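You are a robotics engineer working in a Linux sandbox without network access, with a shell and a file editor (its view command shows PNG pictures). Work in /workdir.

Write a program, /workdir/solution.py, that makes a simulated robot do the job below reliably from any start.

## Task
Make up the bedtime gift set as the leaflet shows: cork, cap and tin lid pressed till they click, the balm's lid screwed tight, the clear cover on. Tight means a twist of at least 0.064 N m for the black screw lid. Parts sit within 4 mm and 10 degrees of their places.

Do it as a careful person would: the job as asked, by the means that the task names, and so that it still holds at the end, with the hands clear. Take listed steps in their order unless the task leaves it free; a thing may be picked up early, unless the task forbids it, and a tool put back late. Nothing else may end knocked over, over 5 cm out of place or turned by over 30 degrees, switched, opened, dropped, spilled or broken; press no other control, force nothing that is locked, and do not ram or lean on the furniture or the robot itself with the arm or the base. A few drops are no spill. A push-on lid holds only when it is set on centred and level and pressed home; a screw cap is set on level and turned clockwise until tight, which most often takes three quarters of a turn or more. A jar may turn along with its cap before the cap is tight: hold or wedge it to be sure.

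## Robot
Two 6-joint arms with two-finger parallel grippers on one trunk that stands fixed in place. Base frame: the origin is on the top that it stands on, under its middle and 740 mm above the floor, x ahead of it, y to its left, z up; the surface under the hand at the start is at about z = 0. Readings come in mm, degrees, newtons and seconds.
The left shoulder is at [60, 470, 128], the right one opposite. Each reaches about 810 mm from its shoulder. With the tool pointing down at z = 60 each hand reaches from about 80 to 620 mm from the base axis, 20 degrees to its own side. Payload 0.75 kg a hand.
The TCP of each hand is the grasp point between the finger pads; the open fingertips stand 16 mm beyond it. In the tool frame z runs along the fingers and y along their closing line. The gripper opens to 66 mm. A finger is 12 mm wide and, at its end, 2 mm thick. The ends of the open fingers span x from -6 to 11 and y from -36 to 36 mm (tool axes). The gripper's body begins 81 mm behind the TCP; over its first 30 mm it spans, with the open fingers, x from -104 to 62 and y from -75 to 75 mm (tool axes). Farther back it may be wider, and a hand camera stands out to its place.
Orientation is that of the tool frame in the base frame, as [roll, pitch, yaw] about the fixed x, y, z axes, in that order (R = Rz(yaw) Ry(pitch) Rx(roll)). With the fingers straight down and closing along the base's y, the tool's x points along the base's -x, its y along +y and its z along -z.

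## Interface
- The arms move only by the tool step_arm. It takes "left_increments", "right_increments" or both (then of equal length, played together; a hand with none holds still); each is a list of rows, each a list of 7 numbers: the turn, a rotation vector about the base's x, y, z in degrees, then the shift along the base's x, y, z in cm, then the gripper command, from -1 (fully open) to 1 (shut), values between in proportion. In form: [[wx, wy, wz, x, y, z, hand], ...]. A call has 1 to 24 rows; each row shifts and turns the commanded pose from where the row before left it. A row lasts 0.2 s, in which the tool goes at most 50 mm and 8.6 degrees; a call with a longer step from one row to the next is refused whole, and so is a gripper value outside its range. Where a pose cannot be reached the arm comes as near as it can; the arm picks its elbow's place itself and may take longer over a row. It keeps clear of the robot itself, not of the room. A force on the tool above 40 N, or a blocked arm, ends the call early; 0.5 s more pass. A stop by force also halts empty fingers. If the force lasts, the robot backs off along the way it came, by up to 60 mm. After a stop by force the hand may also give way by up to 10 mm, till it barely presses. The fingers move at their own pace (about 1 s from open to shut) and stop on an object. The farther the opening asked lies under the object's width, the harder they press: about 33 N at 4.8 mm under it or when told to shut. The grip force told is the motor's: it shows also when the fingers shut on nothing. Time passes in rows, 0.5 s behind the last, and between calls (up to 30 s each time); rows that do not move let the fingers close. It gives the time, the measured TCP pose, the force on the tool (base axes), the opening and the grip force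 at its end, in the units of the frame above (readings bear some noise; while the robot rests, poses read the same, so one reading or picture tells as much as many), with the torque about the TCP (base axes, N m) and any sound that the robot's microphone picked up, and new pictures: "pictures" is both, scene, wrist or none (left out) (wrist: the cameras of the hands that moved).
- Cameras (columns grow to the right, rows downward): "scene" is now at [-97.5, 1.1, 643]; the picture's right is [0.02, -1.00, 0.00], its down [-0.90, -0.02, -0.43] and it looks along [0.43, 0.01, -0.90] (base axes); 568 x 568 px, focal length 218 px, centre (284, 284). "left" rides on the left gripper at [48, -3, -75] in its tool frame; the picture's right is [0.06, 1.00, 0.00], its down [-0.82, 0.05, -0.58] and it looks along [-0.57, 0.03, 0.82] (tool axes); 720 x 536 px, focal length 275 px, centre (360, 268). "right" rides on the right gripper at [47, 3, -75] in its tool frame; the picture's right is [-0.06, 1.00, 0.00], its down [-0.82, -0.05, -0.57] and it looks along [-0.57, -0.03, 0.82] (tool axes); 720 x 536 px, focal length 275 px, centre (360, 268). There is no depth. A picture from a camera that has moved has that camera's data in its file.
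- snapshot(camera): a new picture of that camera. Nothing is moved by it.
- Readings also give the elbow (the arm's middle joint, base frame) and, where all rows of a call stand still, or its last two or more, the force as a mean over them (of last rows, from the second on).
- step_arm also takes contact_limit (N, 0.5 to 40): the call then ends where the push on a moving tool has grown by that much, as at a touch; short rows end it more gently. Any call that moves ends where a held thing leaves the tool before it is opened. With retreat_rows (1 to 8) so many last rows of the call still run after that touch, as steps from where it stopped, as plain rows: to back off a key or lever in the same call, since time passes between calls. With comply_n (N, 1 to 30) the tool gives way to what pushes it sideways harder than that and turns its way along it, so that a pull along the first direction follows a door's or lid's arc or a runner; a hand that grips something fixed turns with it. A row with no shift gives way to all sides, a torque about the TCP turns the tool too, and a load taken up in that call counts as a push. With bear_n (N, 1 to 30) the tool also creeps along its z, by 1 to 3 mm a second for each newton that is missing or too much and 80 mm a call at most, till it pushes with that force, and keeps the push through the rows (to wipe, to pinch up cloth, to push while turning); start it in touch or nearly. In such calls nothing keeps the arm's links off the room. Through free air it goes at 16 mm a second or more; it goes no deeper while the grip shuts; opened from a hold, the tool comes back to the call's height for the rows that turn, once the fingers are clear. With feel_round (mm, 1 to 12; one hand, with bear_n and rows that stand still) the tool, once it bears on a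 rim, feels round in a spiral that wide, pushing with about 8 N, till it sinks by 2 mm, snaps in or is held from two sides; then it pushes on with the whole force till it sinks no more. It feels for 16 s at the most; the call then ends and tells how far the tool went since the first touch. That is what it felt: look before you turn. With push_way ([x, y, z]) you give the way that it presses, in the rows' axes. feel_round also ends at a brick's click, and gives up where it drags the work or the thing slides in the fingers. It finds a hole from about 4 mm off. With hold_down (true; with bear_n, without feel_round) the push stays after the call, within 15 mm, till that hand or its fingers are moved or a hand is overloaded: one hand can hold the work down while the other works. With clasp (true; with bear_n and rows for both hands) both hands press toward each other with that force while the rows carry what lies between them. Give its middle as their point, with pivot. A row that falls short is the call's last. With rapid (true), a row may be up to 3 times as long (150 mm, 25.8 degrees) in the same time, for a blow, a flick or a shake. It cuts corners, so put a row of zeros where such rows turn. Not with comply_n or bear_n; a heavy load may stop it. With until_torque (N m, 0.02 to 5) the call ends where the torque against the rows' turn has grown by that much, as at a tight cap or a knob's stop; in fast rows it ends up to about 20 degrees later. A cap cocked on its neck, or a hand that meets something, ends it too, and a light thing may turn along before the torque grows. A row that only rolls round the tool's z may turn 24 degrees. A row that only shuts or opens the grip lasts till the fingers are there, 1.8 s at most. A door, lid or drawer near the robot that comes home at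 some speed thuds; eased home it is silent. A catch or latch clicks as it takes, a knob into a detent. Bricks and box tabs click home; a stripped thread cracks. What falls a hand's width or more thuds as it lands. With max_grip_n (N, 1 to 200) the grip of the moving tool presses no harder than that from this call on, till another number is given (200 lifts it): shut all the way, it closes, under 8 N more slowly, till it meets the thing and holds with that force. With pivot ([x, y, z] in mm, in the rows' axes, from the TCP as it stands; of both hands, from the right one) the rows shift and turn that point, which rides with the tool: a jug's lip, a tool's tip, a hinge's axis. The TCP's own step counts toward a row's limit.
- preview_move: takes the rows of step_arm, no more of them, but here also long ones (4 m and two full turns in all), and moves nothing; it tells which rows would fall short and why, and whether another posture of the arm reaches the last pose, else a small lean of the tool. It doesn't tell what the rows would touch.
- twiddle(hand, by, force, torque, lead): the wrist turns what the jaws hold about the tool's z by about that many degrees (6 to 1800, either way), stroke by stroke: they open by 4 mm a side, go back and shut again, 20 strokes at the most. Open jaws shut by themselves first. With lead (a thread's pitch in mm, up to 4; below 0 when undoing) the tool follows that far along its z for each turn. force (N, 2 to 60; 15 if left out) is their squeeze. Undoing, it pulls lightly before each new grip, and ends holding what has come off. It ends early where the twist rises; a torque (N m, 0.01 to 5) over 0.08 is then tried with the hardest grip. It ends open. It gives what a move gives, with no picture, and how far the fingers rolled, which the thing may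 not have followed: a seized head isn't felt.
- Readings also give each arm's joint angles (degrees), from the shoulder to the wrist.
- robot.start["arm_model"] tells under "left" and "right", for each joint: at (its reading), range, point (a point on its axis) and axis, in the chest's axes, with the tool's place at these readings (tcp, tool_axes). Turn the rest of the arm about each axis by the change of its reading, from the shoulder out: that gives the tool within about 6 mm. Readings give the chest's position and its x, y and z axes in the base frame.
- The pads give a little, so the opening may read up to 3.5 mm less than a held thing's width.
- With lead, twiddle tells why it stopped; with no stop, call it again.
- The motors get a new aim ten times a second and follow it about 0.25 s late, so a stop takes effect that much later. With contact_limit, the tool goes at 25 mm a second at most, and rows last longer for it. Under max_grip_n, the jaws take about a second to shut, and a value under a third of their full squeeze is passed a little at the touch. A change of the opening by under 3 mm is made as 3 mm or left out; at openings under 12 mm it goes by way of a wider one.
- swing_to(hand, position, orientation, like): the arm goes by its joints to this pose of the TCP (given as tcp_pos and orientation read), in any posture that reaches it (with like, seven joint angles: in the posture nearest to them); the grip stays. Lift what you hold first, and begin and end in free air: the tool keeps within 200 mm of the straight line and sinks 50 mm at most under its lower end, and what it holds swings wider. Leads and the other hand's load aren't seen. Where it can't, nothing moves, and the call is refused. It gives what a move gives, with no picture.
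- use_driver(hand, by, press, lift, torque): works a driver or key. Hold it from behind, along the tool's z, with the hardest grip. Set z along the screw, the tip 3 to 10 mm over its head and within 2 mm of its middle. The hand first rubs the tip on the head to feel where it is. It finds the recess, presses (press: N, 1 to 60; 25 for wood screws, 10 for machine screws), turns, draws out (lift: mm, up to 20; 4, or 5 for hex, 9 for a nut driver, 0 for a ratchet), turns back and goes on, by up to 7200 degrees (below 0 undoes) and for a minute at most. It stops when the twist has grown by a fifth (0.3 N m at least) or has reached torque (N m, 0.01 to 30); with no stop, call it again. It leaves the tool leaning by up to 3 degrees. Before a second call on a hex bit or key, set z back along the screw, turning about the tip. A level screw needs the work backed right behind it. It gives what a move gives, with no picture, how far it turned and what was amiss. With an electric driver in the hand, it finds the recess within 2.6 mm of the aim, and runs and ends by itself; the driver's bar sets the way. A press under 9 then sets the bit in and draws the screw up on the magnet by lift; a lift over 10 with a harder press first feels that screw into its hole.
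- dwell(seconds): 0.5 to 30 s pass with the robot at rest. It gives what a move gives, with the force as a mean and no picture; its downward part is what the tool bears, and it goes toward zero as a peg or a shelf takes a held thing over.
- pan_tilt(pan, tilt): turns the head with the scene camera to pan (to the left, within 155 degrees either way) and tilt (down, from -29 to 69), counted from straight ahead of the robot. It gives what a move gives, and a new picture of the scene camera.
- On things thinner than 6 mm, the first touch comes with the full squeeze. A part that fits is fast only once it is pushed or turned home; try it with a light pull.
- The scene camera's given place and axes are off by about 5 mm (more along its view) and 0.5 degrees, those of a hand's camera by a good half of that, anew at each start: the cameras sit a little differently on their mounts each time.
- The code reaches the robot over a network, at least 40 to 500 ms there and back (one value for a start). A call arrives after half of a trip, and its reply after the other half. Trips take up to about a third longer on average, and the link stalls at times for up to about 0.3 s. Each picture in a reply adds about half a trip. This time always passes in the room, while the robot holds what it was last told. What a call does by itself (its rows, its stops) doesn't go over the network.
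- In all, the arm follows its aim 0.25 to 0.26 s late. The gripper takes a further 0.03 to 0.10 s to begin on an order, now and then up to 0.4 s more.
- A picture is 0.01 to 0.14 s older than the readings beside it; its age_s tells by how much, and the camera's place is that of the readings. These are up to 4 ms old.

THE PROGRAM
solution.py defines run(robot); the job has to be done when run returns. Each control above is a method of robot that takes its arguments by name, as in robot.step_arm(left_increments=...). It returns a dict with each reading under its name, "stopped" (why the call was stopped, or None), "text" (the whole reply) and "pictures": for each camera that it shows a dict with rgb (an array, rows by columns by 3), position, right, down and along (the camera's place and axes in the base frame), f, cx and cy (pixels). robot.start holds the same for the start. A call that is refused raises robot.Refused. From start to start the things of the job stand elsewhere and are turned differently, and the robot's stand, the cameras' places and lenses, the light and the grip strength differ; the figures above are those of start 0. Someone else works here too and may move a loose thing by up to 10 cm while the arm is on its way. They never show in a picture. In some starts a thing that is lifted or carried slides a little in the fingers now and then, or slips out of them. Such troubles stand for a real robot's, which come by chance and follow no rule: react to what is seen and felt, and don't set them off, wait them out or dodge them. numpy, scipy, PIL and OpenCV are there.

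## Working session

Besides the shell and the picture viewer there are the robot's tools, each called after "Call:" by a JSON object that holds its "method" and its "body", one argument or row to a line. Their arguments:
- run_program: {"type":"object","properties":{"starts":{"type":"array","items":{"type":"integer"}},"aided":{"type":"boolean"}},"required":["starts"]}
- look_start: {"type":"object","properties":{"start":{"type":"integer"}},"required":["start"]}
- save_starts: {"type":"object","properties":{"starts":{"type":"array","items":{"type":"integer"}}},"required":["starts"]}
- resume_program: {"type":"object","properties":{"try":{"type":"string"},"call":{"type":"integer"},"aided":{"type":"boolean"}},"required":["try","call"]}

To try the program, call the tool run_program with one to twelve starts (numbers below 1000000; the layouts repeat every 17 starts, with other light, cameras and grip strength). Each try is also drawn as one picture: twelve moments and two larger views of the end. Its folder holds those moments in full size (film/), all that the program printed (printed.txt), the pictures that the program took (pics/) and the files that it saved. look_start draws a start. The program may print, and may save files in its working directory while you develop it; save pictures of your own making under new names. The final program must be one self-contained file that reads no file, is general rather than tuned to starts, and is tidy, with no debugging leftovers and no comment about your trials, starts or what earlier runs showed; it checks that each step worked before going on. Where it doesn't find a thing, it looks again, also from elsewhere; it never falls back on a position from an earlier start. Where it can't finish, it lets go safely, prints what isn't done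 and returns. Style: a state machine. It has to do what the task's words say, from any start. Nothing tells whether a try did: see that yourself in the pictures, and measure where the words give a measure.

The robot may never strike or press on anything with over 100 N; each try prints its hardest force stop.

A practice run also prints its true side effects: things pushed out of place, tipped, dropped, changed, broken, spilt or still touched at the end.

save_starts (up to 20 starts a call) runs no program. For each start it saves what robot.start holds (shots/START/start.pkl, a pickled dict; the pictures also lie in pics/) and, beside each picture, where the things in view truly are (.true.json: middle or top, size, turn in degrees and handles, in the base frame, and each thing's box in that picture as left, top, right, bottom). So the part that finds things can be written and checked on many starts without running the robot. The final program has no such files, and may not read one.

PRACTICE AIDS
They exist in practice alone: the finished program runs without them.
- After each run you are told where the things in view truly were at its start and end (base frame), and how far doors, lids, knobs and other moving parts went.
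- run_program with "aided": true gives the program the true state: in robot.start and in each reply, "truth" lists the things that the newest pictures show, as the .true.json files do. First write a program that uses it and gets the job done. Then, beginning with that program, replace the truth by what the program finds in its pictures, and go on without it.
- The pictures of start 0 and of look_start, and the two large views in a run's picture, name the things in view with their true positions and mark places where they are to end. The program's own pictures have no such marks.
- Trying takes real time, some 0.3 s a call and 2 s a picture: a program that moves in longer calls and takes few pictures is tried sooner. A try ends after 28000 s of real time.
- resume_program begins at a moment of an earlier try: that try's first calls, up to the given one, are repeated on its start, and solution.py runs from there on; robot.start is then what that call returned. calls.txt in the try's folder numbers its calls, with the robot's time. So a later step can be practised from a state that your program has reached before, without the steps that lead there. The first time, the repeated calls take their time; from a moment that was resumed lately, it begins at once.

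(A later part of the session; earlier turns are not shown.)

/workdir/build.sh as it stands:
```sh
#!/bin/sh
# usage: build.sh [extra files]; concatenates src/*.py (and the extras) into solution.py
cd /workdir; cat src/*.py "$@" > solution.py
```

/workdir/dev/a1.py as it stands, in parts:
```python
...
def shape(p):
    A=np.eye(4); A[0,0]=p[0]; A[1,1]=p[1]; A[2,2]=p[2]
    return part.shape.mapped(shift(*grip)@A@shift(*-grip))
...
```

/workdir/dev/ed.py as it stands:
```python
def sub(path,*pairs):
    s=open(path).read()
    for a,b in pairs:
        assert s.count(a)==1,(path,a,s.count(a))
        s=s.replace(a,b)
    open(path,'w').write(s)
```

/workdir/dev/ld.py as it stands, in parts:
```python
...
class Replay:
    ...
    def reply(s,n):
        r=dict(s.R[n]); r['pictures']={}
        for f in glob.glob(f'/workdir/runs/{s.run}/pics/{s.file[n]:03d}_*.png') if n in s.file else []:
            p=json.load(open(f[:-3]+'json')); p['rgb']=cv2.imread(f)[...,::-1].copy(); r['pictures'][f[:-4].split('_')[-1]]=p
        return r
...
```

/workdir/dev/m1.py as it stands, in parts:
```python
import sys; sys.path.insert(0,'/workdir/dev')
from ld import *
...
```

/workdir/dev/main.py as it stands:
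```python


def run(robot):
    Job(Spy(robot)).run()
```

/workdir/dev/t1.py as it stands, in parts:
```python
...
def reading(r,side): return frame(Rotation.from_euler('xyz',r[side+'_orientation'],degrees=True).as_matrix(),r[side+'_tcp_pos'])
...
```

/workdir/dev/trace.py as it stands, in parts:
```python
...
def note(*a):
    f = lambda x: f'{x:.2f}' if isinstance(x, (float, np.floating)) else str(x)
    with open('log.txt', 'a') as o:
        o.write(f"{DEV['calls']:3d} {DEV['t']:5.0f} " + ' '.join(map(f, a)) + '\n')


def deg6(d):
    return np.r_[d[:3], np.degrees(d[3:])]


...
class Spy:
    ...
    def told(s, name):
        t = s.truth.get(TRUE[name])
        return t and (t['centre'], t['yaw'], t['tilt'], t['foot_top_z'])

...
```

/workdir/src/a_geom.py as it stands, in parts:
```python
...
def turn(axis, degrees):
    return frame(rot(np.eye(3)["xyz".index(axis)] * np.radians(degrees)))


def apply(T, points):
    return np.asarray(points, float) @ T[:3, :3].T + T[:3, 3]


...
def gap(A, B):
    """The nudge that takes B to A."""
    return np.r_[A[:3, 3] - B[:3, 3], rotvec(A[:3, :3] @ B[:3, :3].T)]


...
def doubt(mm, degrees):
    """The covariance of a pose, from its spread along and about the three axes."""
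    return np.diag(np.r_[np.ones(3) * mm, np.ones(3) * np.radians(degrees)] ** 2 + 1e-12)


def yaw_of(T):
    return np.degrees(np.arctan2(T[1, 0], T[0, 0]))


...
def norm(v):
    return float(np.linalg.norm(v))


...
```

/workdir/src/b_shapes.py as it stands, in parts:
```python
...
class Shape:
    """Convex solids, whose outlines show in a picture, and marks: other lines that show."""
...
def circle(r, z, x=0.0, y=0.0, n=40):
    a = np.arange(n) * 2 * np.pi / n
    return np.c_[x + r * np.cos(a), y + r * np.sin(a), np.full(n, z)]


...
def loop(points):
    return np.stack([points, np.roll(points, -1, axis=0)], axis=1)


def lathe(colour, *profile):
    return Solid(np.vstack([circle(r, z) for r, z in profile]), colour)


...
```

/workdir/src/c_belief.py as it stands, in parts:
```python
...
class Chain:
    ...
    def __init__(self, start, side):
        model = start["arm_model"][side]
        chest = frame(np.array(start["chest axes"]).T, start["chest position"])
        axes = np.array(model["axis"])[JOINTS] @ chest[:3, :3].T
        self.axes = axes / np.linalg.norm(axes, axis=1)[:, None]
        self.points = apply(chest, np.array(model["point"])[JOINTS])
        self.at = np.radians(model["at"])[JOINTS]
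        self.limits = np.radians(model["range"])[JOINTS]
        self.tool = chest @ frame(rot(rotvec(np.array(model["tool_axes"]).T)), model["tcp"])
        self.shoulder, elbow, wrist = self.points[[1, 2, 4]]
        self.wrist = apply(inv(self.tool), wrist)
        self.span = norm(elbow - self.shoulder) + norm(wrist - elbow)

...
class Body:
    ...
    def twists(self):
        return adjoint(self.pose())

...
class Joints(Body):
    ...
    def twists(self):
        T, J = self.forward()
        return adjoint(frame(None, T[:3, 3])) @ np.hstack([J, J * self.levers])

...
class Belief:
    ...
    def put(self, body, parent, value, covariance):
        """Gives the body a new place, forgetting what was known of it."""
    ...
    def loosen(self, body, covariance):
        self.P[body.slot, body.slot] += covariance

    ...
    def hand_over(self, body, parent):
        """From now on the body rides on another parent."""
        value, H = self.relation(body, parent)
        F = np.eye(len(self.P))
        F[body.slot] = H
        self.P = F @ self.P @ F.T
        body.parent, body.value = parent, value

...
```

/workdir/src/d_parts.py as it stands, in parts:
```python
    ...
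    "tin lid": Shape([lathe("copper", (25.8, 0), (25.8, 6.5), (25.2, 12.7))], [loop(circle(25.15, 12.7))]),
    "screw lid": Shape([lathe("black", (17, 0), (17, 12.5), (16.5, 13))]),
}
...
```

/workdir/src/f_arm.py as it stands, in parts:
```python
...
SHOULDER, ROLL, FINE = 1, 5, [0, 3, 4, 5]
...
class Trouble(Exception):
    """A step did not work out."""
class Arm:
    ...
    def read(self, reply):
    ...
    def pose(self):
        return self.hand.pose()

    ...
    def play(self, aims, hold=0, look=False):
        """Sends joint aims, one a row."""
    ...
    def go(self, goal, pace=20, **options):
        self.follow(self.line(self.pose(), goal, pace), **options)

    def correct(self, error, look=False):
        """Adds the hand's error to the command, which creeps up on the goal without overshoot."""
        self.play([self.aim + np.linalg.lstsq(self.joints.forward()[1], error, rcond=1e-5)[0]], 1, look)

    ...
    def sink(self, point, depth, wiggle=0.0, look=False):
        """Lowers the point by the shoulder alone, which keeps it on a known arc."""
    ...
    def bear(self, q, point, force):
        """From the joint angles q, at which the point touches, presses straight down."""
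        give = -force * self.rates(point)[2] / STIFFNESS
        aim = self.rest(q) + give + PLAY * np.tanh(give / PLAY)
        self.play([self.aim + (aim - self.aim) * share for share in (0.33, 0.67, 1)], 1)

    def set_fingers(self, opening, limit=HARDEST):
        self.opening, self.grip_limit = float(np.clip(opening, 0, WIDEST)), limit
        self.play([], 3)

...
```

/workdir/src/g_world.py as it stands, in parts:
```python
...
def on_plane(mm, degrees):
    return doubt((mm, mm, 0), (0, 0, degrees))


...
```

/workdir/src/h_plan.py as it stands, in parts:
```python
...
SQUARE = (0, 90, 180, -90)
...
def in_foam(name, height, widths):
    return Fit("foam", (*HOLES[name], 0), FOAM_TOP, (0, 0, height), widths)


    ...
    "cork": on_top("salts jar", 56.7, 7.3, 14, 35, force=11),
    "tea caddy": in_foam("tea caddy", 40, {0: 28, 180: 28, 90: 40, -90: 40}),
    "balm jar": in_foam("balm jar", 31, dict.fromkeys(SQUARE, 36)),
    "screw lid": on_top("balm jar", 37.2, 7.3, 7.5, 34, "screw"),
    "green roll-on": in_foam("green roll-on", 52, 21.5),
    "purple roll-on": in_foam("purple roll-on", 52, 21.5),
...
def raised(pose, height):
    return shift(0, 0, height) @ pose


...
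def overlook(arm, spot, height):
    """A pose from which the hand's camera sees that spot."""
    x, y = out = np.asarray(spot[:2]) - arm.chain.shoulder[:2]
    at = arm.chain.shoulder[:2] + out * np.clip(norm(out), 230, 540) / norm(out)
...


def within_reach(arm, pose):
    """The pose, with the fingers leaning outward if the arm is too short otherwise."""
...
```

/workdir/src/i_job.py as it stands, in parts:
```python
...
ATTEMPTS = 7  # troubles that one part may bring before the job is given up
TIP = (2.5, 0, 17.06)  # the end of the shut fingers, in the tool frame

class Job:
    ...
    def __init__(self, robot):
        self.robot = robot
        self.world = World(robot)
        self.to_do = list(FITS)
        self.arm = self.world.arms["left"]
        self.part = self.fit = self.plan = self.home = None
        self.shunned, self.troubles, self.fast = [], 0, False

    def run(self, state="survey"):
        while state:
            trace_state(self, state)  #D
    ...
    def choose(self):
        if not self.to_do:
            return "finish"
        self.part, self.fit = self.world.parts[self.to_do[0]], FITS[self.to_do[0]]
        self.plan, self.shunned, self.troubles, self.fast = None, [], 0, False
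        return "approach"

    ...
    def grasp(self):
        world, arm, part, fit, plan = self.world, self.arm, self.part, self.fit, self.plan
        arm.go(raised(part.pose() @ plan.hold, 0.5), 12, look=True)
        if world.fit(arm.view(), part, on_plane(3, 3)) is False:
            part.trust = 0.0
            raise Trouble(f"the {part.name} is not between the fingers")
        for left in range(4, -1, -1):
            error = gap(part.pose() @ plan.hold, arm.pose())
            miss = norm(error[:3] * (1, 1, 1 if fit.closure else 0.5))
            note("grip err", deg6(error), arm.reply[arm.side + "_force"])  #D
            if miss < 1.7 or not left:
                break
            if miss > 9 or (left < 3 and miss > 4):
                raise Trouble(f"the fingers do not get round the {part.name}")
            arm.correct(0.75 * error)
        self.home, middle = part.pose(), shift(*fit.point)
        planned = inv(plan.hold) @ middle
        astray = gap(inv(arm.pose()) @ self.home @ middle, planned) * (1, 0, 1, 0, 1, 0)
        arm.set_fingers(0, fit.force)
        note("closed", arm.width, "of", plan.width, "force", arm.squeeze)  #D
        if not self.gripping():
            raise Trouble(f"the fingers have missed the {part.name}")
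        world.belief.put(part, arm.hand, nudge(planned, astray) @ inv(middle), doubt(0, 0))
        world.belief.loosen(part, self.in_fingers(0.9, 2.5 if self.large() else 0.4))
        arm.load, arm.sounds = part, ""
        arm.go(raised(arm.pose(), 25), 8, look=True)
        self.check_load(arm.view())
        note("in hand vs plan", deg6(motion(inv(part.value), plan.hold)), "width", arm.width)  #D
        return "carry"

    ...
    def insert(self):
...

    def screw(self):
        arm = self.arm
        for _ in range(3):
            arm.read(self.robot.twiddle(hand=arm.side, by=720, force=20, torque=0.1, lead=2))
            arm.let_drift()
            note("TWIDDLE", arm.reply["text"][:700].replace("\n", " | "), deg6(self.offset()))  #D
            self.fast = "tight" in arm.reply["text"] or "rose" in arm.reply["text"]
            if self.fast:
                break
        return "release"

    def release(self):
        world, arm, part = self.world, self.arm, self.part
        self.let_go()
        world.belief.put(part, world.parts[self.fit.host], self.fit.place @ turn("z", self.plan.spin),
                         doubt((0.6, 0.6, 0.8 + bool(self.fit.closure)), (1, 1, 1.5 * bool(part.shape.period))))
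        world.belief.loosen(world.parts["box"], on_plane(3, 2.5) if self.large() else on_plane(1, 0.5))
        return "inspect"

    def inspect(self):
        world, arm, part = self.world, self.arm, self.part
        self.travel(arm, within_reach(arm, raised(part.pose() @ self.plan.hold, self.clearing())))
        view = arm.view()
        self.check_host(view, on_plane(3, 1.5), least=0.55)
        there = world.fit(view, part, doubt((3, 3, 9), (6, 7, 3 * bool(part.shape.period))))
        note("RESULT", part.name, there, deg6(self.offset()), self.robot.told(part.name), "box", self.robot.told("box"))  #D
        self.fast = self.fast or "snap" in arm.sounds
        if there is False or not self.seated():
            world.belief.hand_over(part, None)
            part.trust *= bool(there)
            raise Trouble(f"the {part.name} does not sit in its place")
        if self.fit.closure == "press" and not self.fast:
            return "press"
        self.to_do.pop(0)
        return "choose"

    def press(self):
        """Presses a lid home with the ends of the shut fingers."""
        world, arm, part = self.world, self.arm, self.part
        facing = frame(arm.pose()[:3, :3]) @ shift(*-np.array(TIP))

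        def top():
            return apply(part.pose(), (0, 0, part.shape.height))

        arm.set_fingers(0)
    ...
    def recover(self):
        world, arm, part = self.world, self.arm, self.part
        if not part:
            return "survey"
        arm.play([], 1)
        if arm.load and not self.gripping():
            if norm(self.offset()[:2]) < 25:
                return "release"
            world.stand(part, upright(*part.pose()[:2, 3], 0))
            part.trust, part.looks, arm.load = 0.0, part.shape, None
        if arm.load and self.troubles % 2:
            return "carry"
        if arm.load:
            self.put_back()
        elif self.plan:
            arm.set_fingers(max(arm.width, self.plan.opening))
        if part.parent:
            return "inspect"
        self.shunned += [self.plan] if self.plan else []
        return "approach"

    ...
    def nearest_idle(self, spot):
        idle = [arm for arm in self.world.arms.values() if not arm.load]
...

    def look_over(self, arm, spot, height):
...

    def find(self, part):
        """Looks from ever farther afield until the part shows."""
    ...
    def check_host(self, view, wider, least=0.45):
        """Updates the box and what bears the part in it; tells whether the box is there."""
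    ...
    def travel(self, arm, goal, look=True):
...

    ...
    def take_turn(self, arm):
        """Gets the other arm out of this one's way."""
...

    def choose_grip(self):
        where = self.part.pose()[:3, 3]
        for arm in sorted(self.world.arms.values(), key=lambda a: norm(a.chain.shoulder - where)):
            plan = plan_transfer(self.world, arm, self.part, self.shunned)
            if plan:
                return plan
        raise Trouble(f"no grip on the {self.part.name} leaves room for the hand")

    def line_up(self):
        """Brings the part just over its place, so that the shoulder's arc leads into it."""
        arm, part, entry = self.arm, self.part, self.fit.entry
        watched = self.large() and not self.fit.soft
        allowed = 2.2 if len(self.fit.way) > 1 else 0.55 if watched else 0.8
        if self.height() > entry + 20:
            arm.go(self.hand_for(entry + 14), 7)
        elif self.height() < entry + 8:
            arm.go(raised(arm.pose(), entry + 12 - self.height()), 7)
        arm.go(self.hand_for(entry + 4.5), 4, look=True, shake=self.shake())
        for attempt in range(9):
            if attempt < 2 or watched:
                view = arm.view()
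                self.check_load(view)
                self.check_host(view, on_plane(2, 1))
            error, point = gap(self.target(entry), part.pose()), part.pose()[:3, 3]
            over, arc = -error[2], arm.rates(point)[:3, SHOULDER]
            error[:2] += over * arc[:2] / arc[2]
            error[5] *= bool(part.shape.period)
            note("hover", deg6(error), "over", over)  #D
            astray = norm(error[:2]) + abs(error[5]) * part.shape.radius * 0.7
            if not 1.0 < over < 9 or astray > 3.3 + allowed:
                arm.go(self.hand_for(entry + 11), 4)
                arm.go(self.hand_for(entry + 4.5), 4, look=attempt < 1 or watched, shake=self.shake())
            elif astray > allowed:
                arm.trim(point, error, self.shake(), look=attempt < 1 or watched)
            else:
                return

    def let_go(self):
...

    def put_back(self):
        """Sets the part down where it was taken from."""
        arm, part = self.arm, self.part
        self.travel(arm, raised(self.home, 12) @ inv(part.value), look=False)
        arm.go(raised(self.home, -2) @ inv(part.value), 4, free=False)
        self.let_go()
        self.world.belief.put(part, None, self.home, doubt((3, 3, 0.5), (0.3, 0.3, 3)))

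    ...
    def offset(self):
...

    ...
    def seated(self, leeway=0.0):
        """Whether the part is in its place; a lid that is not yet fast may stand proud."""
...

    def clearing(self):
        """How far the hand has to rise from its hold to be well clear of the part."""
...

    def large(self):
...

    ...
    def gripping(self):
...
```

View /tmp/m.png

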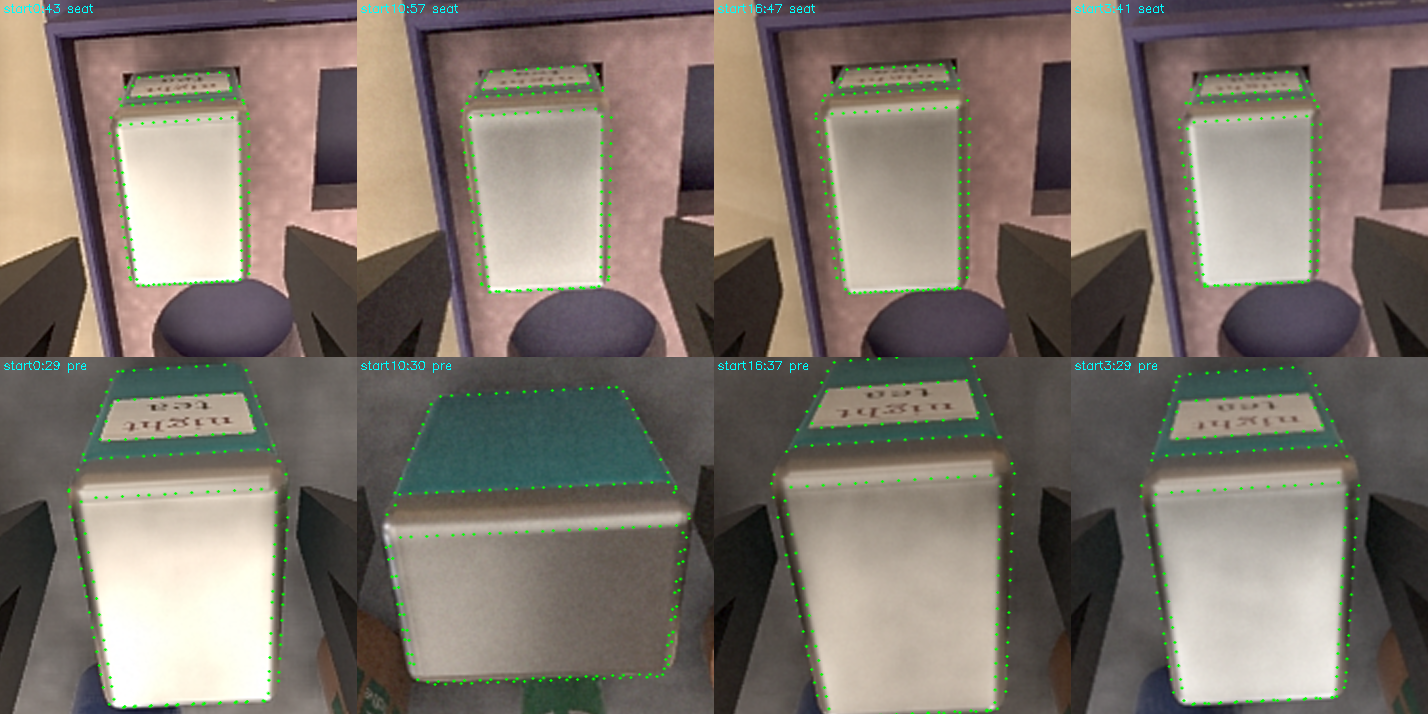

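```bash
cd /workdir; cat > /tmp/e.py <<'E'
import sys; sys.path.insert(0,'/workdir/dev')
from ed import sub
sub('src/d_parts.py',('''Shape([lathe("black", (17, 0), (17, 12.5), (16.5, 13))]),''',
 '''Shape([lathe("black", (16.9, 0), (16.9, 12), (16.5, 13))], [loop(circle(16.5, 13))]),'''))
sub('src/f_arm.py',('''    def set_fingers(self,''','''    def roll(self, degrees):
        """Turns the hand about its own axis: clockwise, if it points down."""
        self.play([self.aim + self.chain.clockwise * np.radians(degrees) * np.eye(6)[ROLL]], 1)

    def rolled(self):
        """How far the hand is turned clockwise from the middle of its range, in degrees."""
        return self.chain.clockwise * np.degrees(self.q[ROLL])

    def twist(self):
        """The torque against a clockwise turn, with the wrist's friction."""
        return -self.reading[:3, 2] @ self.reply[self.side + "_wrist_torque"]

    def set_fingers(self,'''))
sub('src/c_belief.py',('''        self.span = ''','''        self.clockwise = np.sign(self.axes[-1] @ self.tool[:3, 2])
        self.span = '''))
sub('src/h_plan.py',('''    "tea caddy": in_foam("tea caddy", 40, {0: 28, 180: 28, 90: 40, -90: 40}),
    "balm jar": in_foam("balm jar", 31, dict.fromkeys(SQUARE, 36)),
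''','''    "balm jar": in_foam("balm jar", 31, dict.fromkeys(SQUARE, 36)),
    "tea caddy": in_foam("tea caddy", 42, {0: 28, 180: 28, 90: 40, -90: 40}),
'''))
sub('src/i_job.py',
('''TIP = (2.5''','''TIGHT = 0.13  # N m beyond the wrist's friction: twice the twist that is asked for
TIP = (2.5'''),
('''        self.shunned, self.troubles, self.fast = [], 0, False

''','''        self.shunned, self.troubles, self.fast = [], 0, False
        self.turned, self.twists = 0, [0.05, 0.05]

'''),
('''        arm.go(raised(part.pose() @ plan.hold, 0.5), 12, look=True)
        if world.fit(arm.view(), part, on_plane(3, 3)) is False:
            part.trust = 0.0
            raise Trouble(f"the {part.name} is not between the fingers")
        for left in range(4, -1, -1):
            error = gap(part.pose() @ plan.hold, arm.pose())
            miss = norm(error[:3] * (1, 1, 1 if fit.closure else 0.5))
            note("grip err", deg6(error), arm.reply[arm.side + "_force"])  #D
            if miss < 1.7 or not left:
                break
            if miss > 9 or (left < 3 and miss > 4):
                raise Trouble(f"the fingers do not get round the {part.name}")
            arm.correct(0.75 * error)
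''','''        self.reach_round()
'''),
('''    def line_up(self):''','''    def reach_round(self):
        """Lowers the open fingers round the part."""
        arm, part, hold = self.arm, self.part, self.plan.hold
        arm.go(raised(part.pose() @ hold, 0.5), 12, look=True)
        if self.world.fit(arm.view(), part, on_plane(3, 3), least=0.36) is False:
            part.trust *= bool(part.parent)
            raise Trouble(f"the {part.name} is not between the fingers")
        for left in range(4, -1, -1):
            error = gap(part.pose() @ hold, arm.pose())
            miss = norm(error[:3] * (1, 1, 1 if self.fit.closure else 0.5))
            note("grip err", deg6(error), arm.reply[arm.side + "_force"])  #D
            if miss < 1.7 or not left:
                break
            if miss > 9 or (left < 3 and miss > 4):
                raise Trouble(f"the fingers do not get round the {part.name}")
            arm.correct(0.75 * error)

    def line_up(self):'''),
)
s=open('src/i_job.py').read()
a=s.index('    def screw(self):'); b=s.index('    def press(self):')
s=s[:a]+'''    def screw(self):
        """Turns the lid clockwise till the twist has risen or the wrist can turn no farther."""
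        arm, stiff = self.arm, 0
        while not self.fast and arm.rolled() < 156:
            step = 3 if stiff else 15 if self.turned < 180 else 8
            arm.roll(step)
            if not self.gripping():
                raise Trouble("the fingers have lost the screw lid")
            self.turned += step
            self.twists.append(arm.twist())
            friction = np.median(self.twists)
            stiff = stiff + 1 if arm.twist() > friction + TIGHT / 2 else 0
            note("SCREW", self.turned, "T", arm.twist(), "fr", friction, "Fz", arm.reply[arm.side + "_force"][2], "w", arm.width, self.robot.told("screw lid"), (self.robot.told("balm jar") or [0, 0])[1], (self.robot.told("box") or [0, 0])[1])  #D
            if arm.twist() > friction + TIGHT:
                arm.play([], 3)
                self.fast = arm.twist() > friction + 0.75 * TIGHT
                note("SCREW held", arm.twist())  #D
            if stiff == 6:  # the box may be turning along
                arm.sink(self.part.pose()[:3, 3], 14)
        if self.fast and self.turned < 120:
            arm.roll(-self.turned - 15)
            self.fast, self.turned = False, 0
            raise Trouble("the screw lid is cocked on its neck")
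        arm.bear(arm.q, self.part.pose()[:3, 3], 0)
        return "release"

    def regrip(self):
        """Takes hold of the screw lid anew, with the wrist turned back."""
        arm, part, plan = self.arm, self.part, self.plan
        if self.turned > 900:
            self.troubles = ATTEMPTS
            raise Trouble("the screw lid does not get tight")
        back = yaw_of(arm.pose()) + arm.rolled() + 110 - yaw_of(part.pose() @ plan.hold)
        plan.hold, arm.opening = turn("z", back) @ plan.hold, plan.opening
        self.travel(arm, raised(part.pose() @ plan.hold, 28))
        view = arm.view()
        self.check_host(view, on_plane(3, 1.5))
        self.world.fit(view, part)
        self.reach_round()
        arm.set_fingers(0)
        note("closed", arm.width, "force", arm.squeeze, "rolled", arm.rolled())  #D
        if not self.gripping() or arm.width > plan.width + 0.5:
            raise Trouble("the fingers have missed the screw lid")
        arm.sink(part.pose()[:3, 3], 4)
        return "screw"

    def release(self):
        self.let_go()
        self.suppose_seated()
        self.world.belief.loosen(self.world.parts["box"], on_plane(3, 2.5) if self.large() else on_plane(1, 0.5))
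        return "inspect"

    def inspect(self):
        """Makes sure that the part sits in its place; if it seems not to, looks from other sides too."""
        world, arm, part, box = self.world, self.arm, self.part, self.world.parts["box"]
        self.fast = self.fast or "snap" in arm.sounds
        for aside in (0, 40, -40):
            self.find(box)
            self.take_turn(arm)
            self.suppose_seated()
            x, y, top = apply(part.pose(), (0, 0, part.shape.height))
            over = within_reach(arm, raised(part.pose() @ self.plan.hold, self.clearing()))
            self.travel(arm, overlook(arm, (x, y + aside), top + 55) if aside else over)
            view = arm.view()
            box.trust *= self.check_host(view, on_plane(3, 1.5), least=0.5)
            there = box.trust and world.fit(view, part, doubt((3, 3, 9), (6, 7, 3 * bool(part.shape.period))))
            note("RESULT", part.name, there, deg6(self.offset()), self.robot.told(part.name), "box", self.robot.told("box"))  #D
            if there and self.seated():
                if self.fit.closure and not self.fast:
                    return "press" if self.fit.closure == "press" else "regrip"
                self.to_do.pop(0)
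                return "choose"
        world.belief.hand_over(part, None)
        part.trust *= bool(there)
        raise Trouble(f"the {part.name} does not sit in its place")

'''+s[b:]
s=s.replace('''    def put_back(self):''','''    def suppose_seated(self):
        part, fit = self.part, self.fit
        self.world.belief.put(part, self.world.parts[fit.host], fit.place @ turn("z", self.plan.spin),
                              doubt((0.6, 0.6, 0.8 + bool(fit.closure)), (1, 1, 1.5 * bool(part.shape.period))))

    def put_back(self):''')
s=s.replace('''            if plan:
                return plan
        raise''','''            if plan:
                return plan
        self.look_over(self.nearest_idle(where[:2]), where[:2], 170)
        raise''')
open('src/i_job.py','w').write(s)
E
python3 /tmp/e.py; cat dev/fake.py
```

```text
"""kinematic dry run of solution.py: vision stubbed, truth from the saved start"""
import sys,pickle,json,glob,os,numpy as np
G={}; exec(compile(open('/workdir/solution.py').read(),'solution.py','exec'),G)
globals().update({k:v for k,v in G.items() if not k.startswith('__')})
class Fake:
    class Refused(Exception): pass
    def __init__(s,n):
        s.start=pickle.load(open(f'/workdir/shots/{n}/start.pkl','rb'))
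        s.start['truth']=list({t['name']:t for f in glob.glob(f'/workdir/shots/{n}/pics/000_*.true.json') for t in json.load(open(f))['things']}.values())
        names=[t['name'] for t in s.start['truth']]
        for nm,c,top in (('gift goods board',[325,-360,6],12),('gift packaging board',[320,300,6],12),('gift set leaflet',[590,-30,133],265)):
            if nm not in names: s.start['truth'].append(dict(name=nm,centre=c,yaw=-90,tilt=0,foot_top_z=[0,top]))
        s.r=dict(s.start); s.ch={a:Chain(s.start,a) for a in('left','right')}; s.q={a:s.ch[a].at.copy() for a in s.ch}; s.T={a:s.ch[a].forward(s.q[a])[0] for a in s.ch}; s.t=0
    def step_arm(s,**k):
        for a in s.ch:
            rows=k.get(a+'_increments')
            if not rows: continue
            assert 1<=len(rows)<=24
            for r in rows:
                assert norm(r[:3])<=8.6 and norm(r[3:6])<=5 and -1<=r[6]<=1
                s.T[a]=nudge(s.T[a],np.r_[np.array(r[3:6])*10,np.radians(r[:3])]); q=s.ch[a].inverse(s.T[a],s.q[a]); s.q[a]=s.q[a] if q is None else q
            s.t+=.2*len(rows)+.9; T=s.ch[a].forward(s.q[a])[0]
            s.r[a+'_tcp_pos']=T[:3,3].tolist(); s.r[a+'_orientation']=Rotation.from_matrix(T[:3,:3]).as_euler('xyz',degrees=True).tolist()
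            s.r[a+'_joint angles']=np.insert(np.degrees(s.q[a]),2,0).tolist(); s.r[a+'_grip_width']=(1-r[6])*33; s.r[a+'_gripper_force']=20
            s.r['heard']='snap' if r[6]==1 and len(rows)==4 else None
        s.r['time_s']=s.t; s.r.pop('arm_model',0); return dict(s.r)
    def twiddle(s,**k): return dict(s.r,text='tight')
    def swing_to(s,**k): return dict(s.r)
    def pan_tilt(s,**k): return dict(s.r)
G['PLAY'][:]=1e-9; G['SAG'][:]=0
G['World'].fit=lambda *a,**k:True
G['World'].scan=lambda s,*a,**k:s.present()
G['Arm'].view=lambda s:None; G['World'].fit_squash=lambda *a:None; G['Shape'].squashed=lambda s,*a:s
G['Job'].gripping=lambda s:True
def glance(j,*a):
    for n,p in j.world.parts.items():
        T=j.robot.pose(n)
        if p.value is None and T is not None: j.world.belief.put(p,None,T,doubt(1,1)); p.trust=1
G['Job'].glance=glance
G['checkpoint']=lambda *a:None
os.makedirs('/tmp/fake',exist_ok=True); os.chdir('/tmp/fake')
for n in map(int,sys.argv[1:]):
    open('log.txt','w'); f=Fake(n); t=time.process_time(); G['DEV']['calls']=0
    G['run'](f); print(n,'sim',round(f.t),'cpu',round(time.process_time()-t),'calls',G['DEV']['calls'],flush=True)
```

```bash
cd /workdir; cat > /tmp/e.py <<'E'
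import sys; sys.path.insert(0,'/workdir/dev')
from ed import sub
sub('src/i_job.py',
('''        if arm.load and not self.gripping():
            if norm''','''        if arm.load and self.turned:
            return "release"
        if arm.load and not self.gripping():
            if norm'''),
('''        arm.load, arm.sounds = part, ""
''','''        arm.load, arm.sounds, self.turned = part, "", 0
'''),
('''self.plan, self.shunned, self.troubles, self.fast = None, [], 0, False''','''self.plan, self.shunned, self.troubles, self.fast, self.turned = None, [], 0, False, 0'''))
sub('dev/fake.py',("            s.r['heard']=","            s.roll=getattr(s,'roll',0)+(-sum(x[2] for x in rows) if len(rows)<=3 and r[6]==1 and norm(rows[0][3:6])<.01 else 0); s.r[a+'_wrist_torque']=[0,0,.3 if s.roll>350 else .05]\n            s.r['heard']="))
E
python3 /tmp/e.py; ./build.sh dev/trace.py dev/main.py; python3 dev/fake.py 0 5 8; grep -E "STATE (screw|regrip|inspect screw|release screw)|closed.*rolled|held" /tmp/fake/log.txt
```

```text
The gift set is made up.
0 sim 461 cpu 14 calls 198
The gift set is made up.
5 sim 462 cpu 17 calls 199
The gift set is made up.
8 sim 466 cpu 18 calls 199
146   343 STATE screw screw lid
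158   362 STATE release screw lid
159   363 STATE inspect screw lid
```

```bash
cd /workdir; grep -E "SCREW|closed" /tmp/fake/log.txt | tail -18 | cut -c1-60 | sed -n '1,2p;10,18p'
```

```text
 98   231 closed 0.00 of 35 force 20
116   272 closed 0.00 of 36 force 20
152   352 SCREW 90 T 0.05 fr 0.05 Fz 0.60 w 0.00 ([309.0, -4
153   354 SCREW 105 T 0.05 fr 0.05 Fz 0.60 w 0.00 ([309.0, -
154   355 SCREW 120 T 0.05 fr 0.05 Fz 0.60 w 0.00 ([309.0, -
155   357 SCREW 135 T 0.05 fr 0.05 Fz 0.60 w 0.00 ([309.0, -
156   358 SCREW 150 T 0.05 fr 0.05 Fz 0.60 w 0.00 ([309.0, -
157   360 SCREW 165 T 0.05 fr 0.05 Fz 0.60 w 0.00 ([309.0, -
164   378 closed 0.00 of 21.50 force 20
176   407 closed 0.00 of 21.50 force 20
189   440 closed 0.00 of 20 force 20
```

```bash
cd /workdir; awk '$1>=157 && $1<=162' /tmp/fake/log.txt | cut -c1-100
```

```text
157   360 SCREW 165 T 0.05 fr 0.05 Fz 0.60 w 0.00 ([309.0, -401.0, 19.0], 90.0, 0, [12.0, 25.0]) -82
158   362 !! step_arm {'heard': 'snap'}
158   362 STATE release screw lid
159   363 STATE inspect screw lid
161   371 RESULT screw lid True [ 0.  0.  0.  0.  0.  0.] ([309.0, -401.0, 19.0], 90.0, 0, [12.0, 25
161   371 STATE choose screw lid
161   371 STATE approach green roll-on
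161   371 plan right green roll-on cost 2.04 yaw 45.00 63.00 lean 0.00 spin 0.00 stretch 0.79
162   374 STATE grasp green roll-on
```

```bash
cd /workdir; cat > /tmp/e.py <<'E'
import sys; sys.path.insert(0,'/workdir/dev')
from ed import sub
sub('src/i_job.py',
('''        self.fast = self.fast or "snap" in arm.sounds
''','''        if self.fit.closure == "press":
            self.fast = "snap" in arm.sounds
'''))
E
python3 /tmp/e.py; ./build.sh dev/trace.py dev/main.py; python3 dev/fake.py 0 10; grep -E "STATE (screw|regrip|inspect screw|release screw)|closed.*rolled|held" /tmp/fake/log.txt
```

```text
The gift set is made up.
0 sim 520 cpu 16 calls 231
The gift set is made up.
10 sim 522 cpu 14 calls 229
145   343 STATE screw screw lid
157   361 STATE release screw lid
158   363 STATE inspect screw lid
160   371 STATE regrip screw lid
163   379 closed 0.00 force 20 rolled -109.99
164   381 STATE screw screw lid
188   413 SCREW held 0.30
189   415 STATE release screw lid
190   416 STATE inspect screw lid
```

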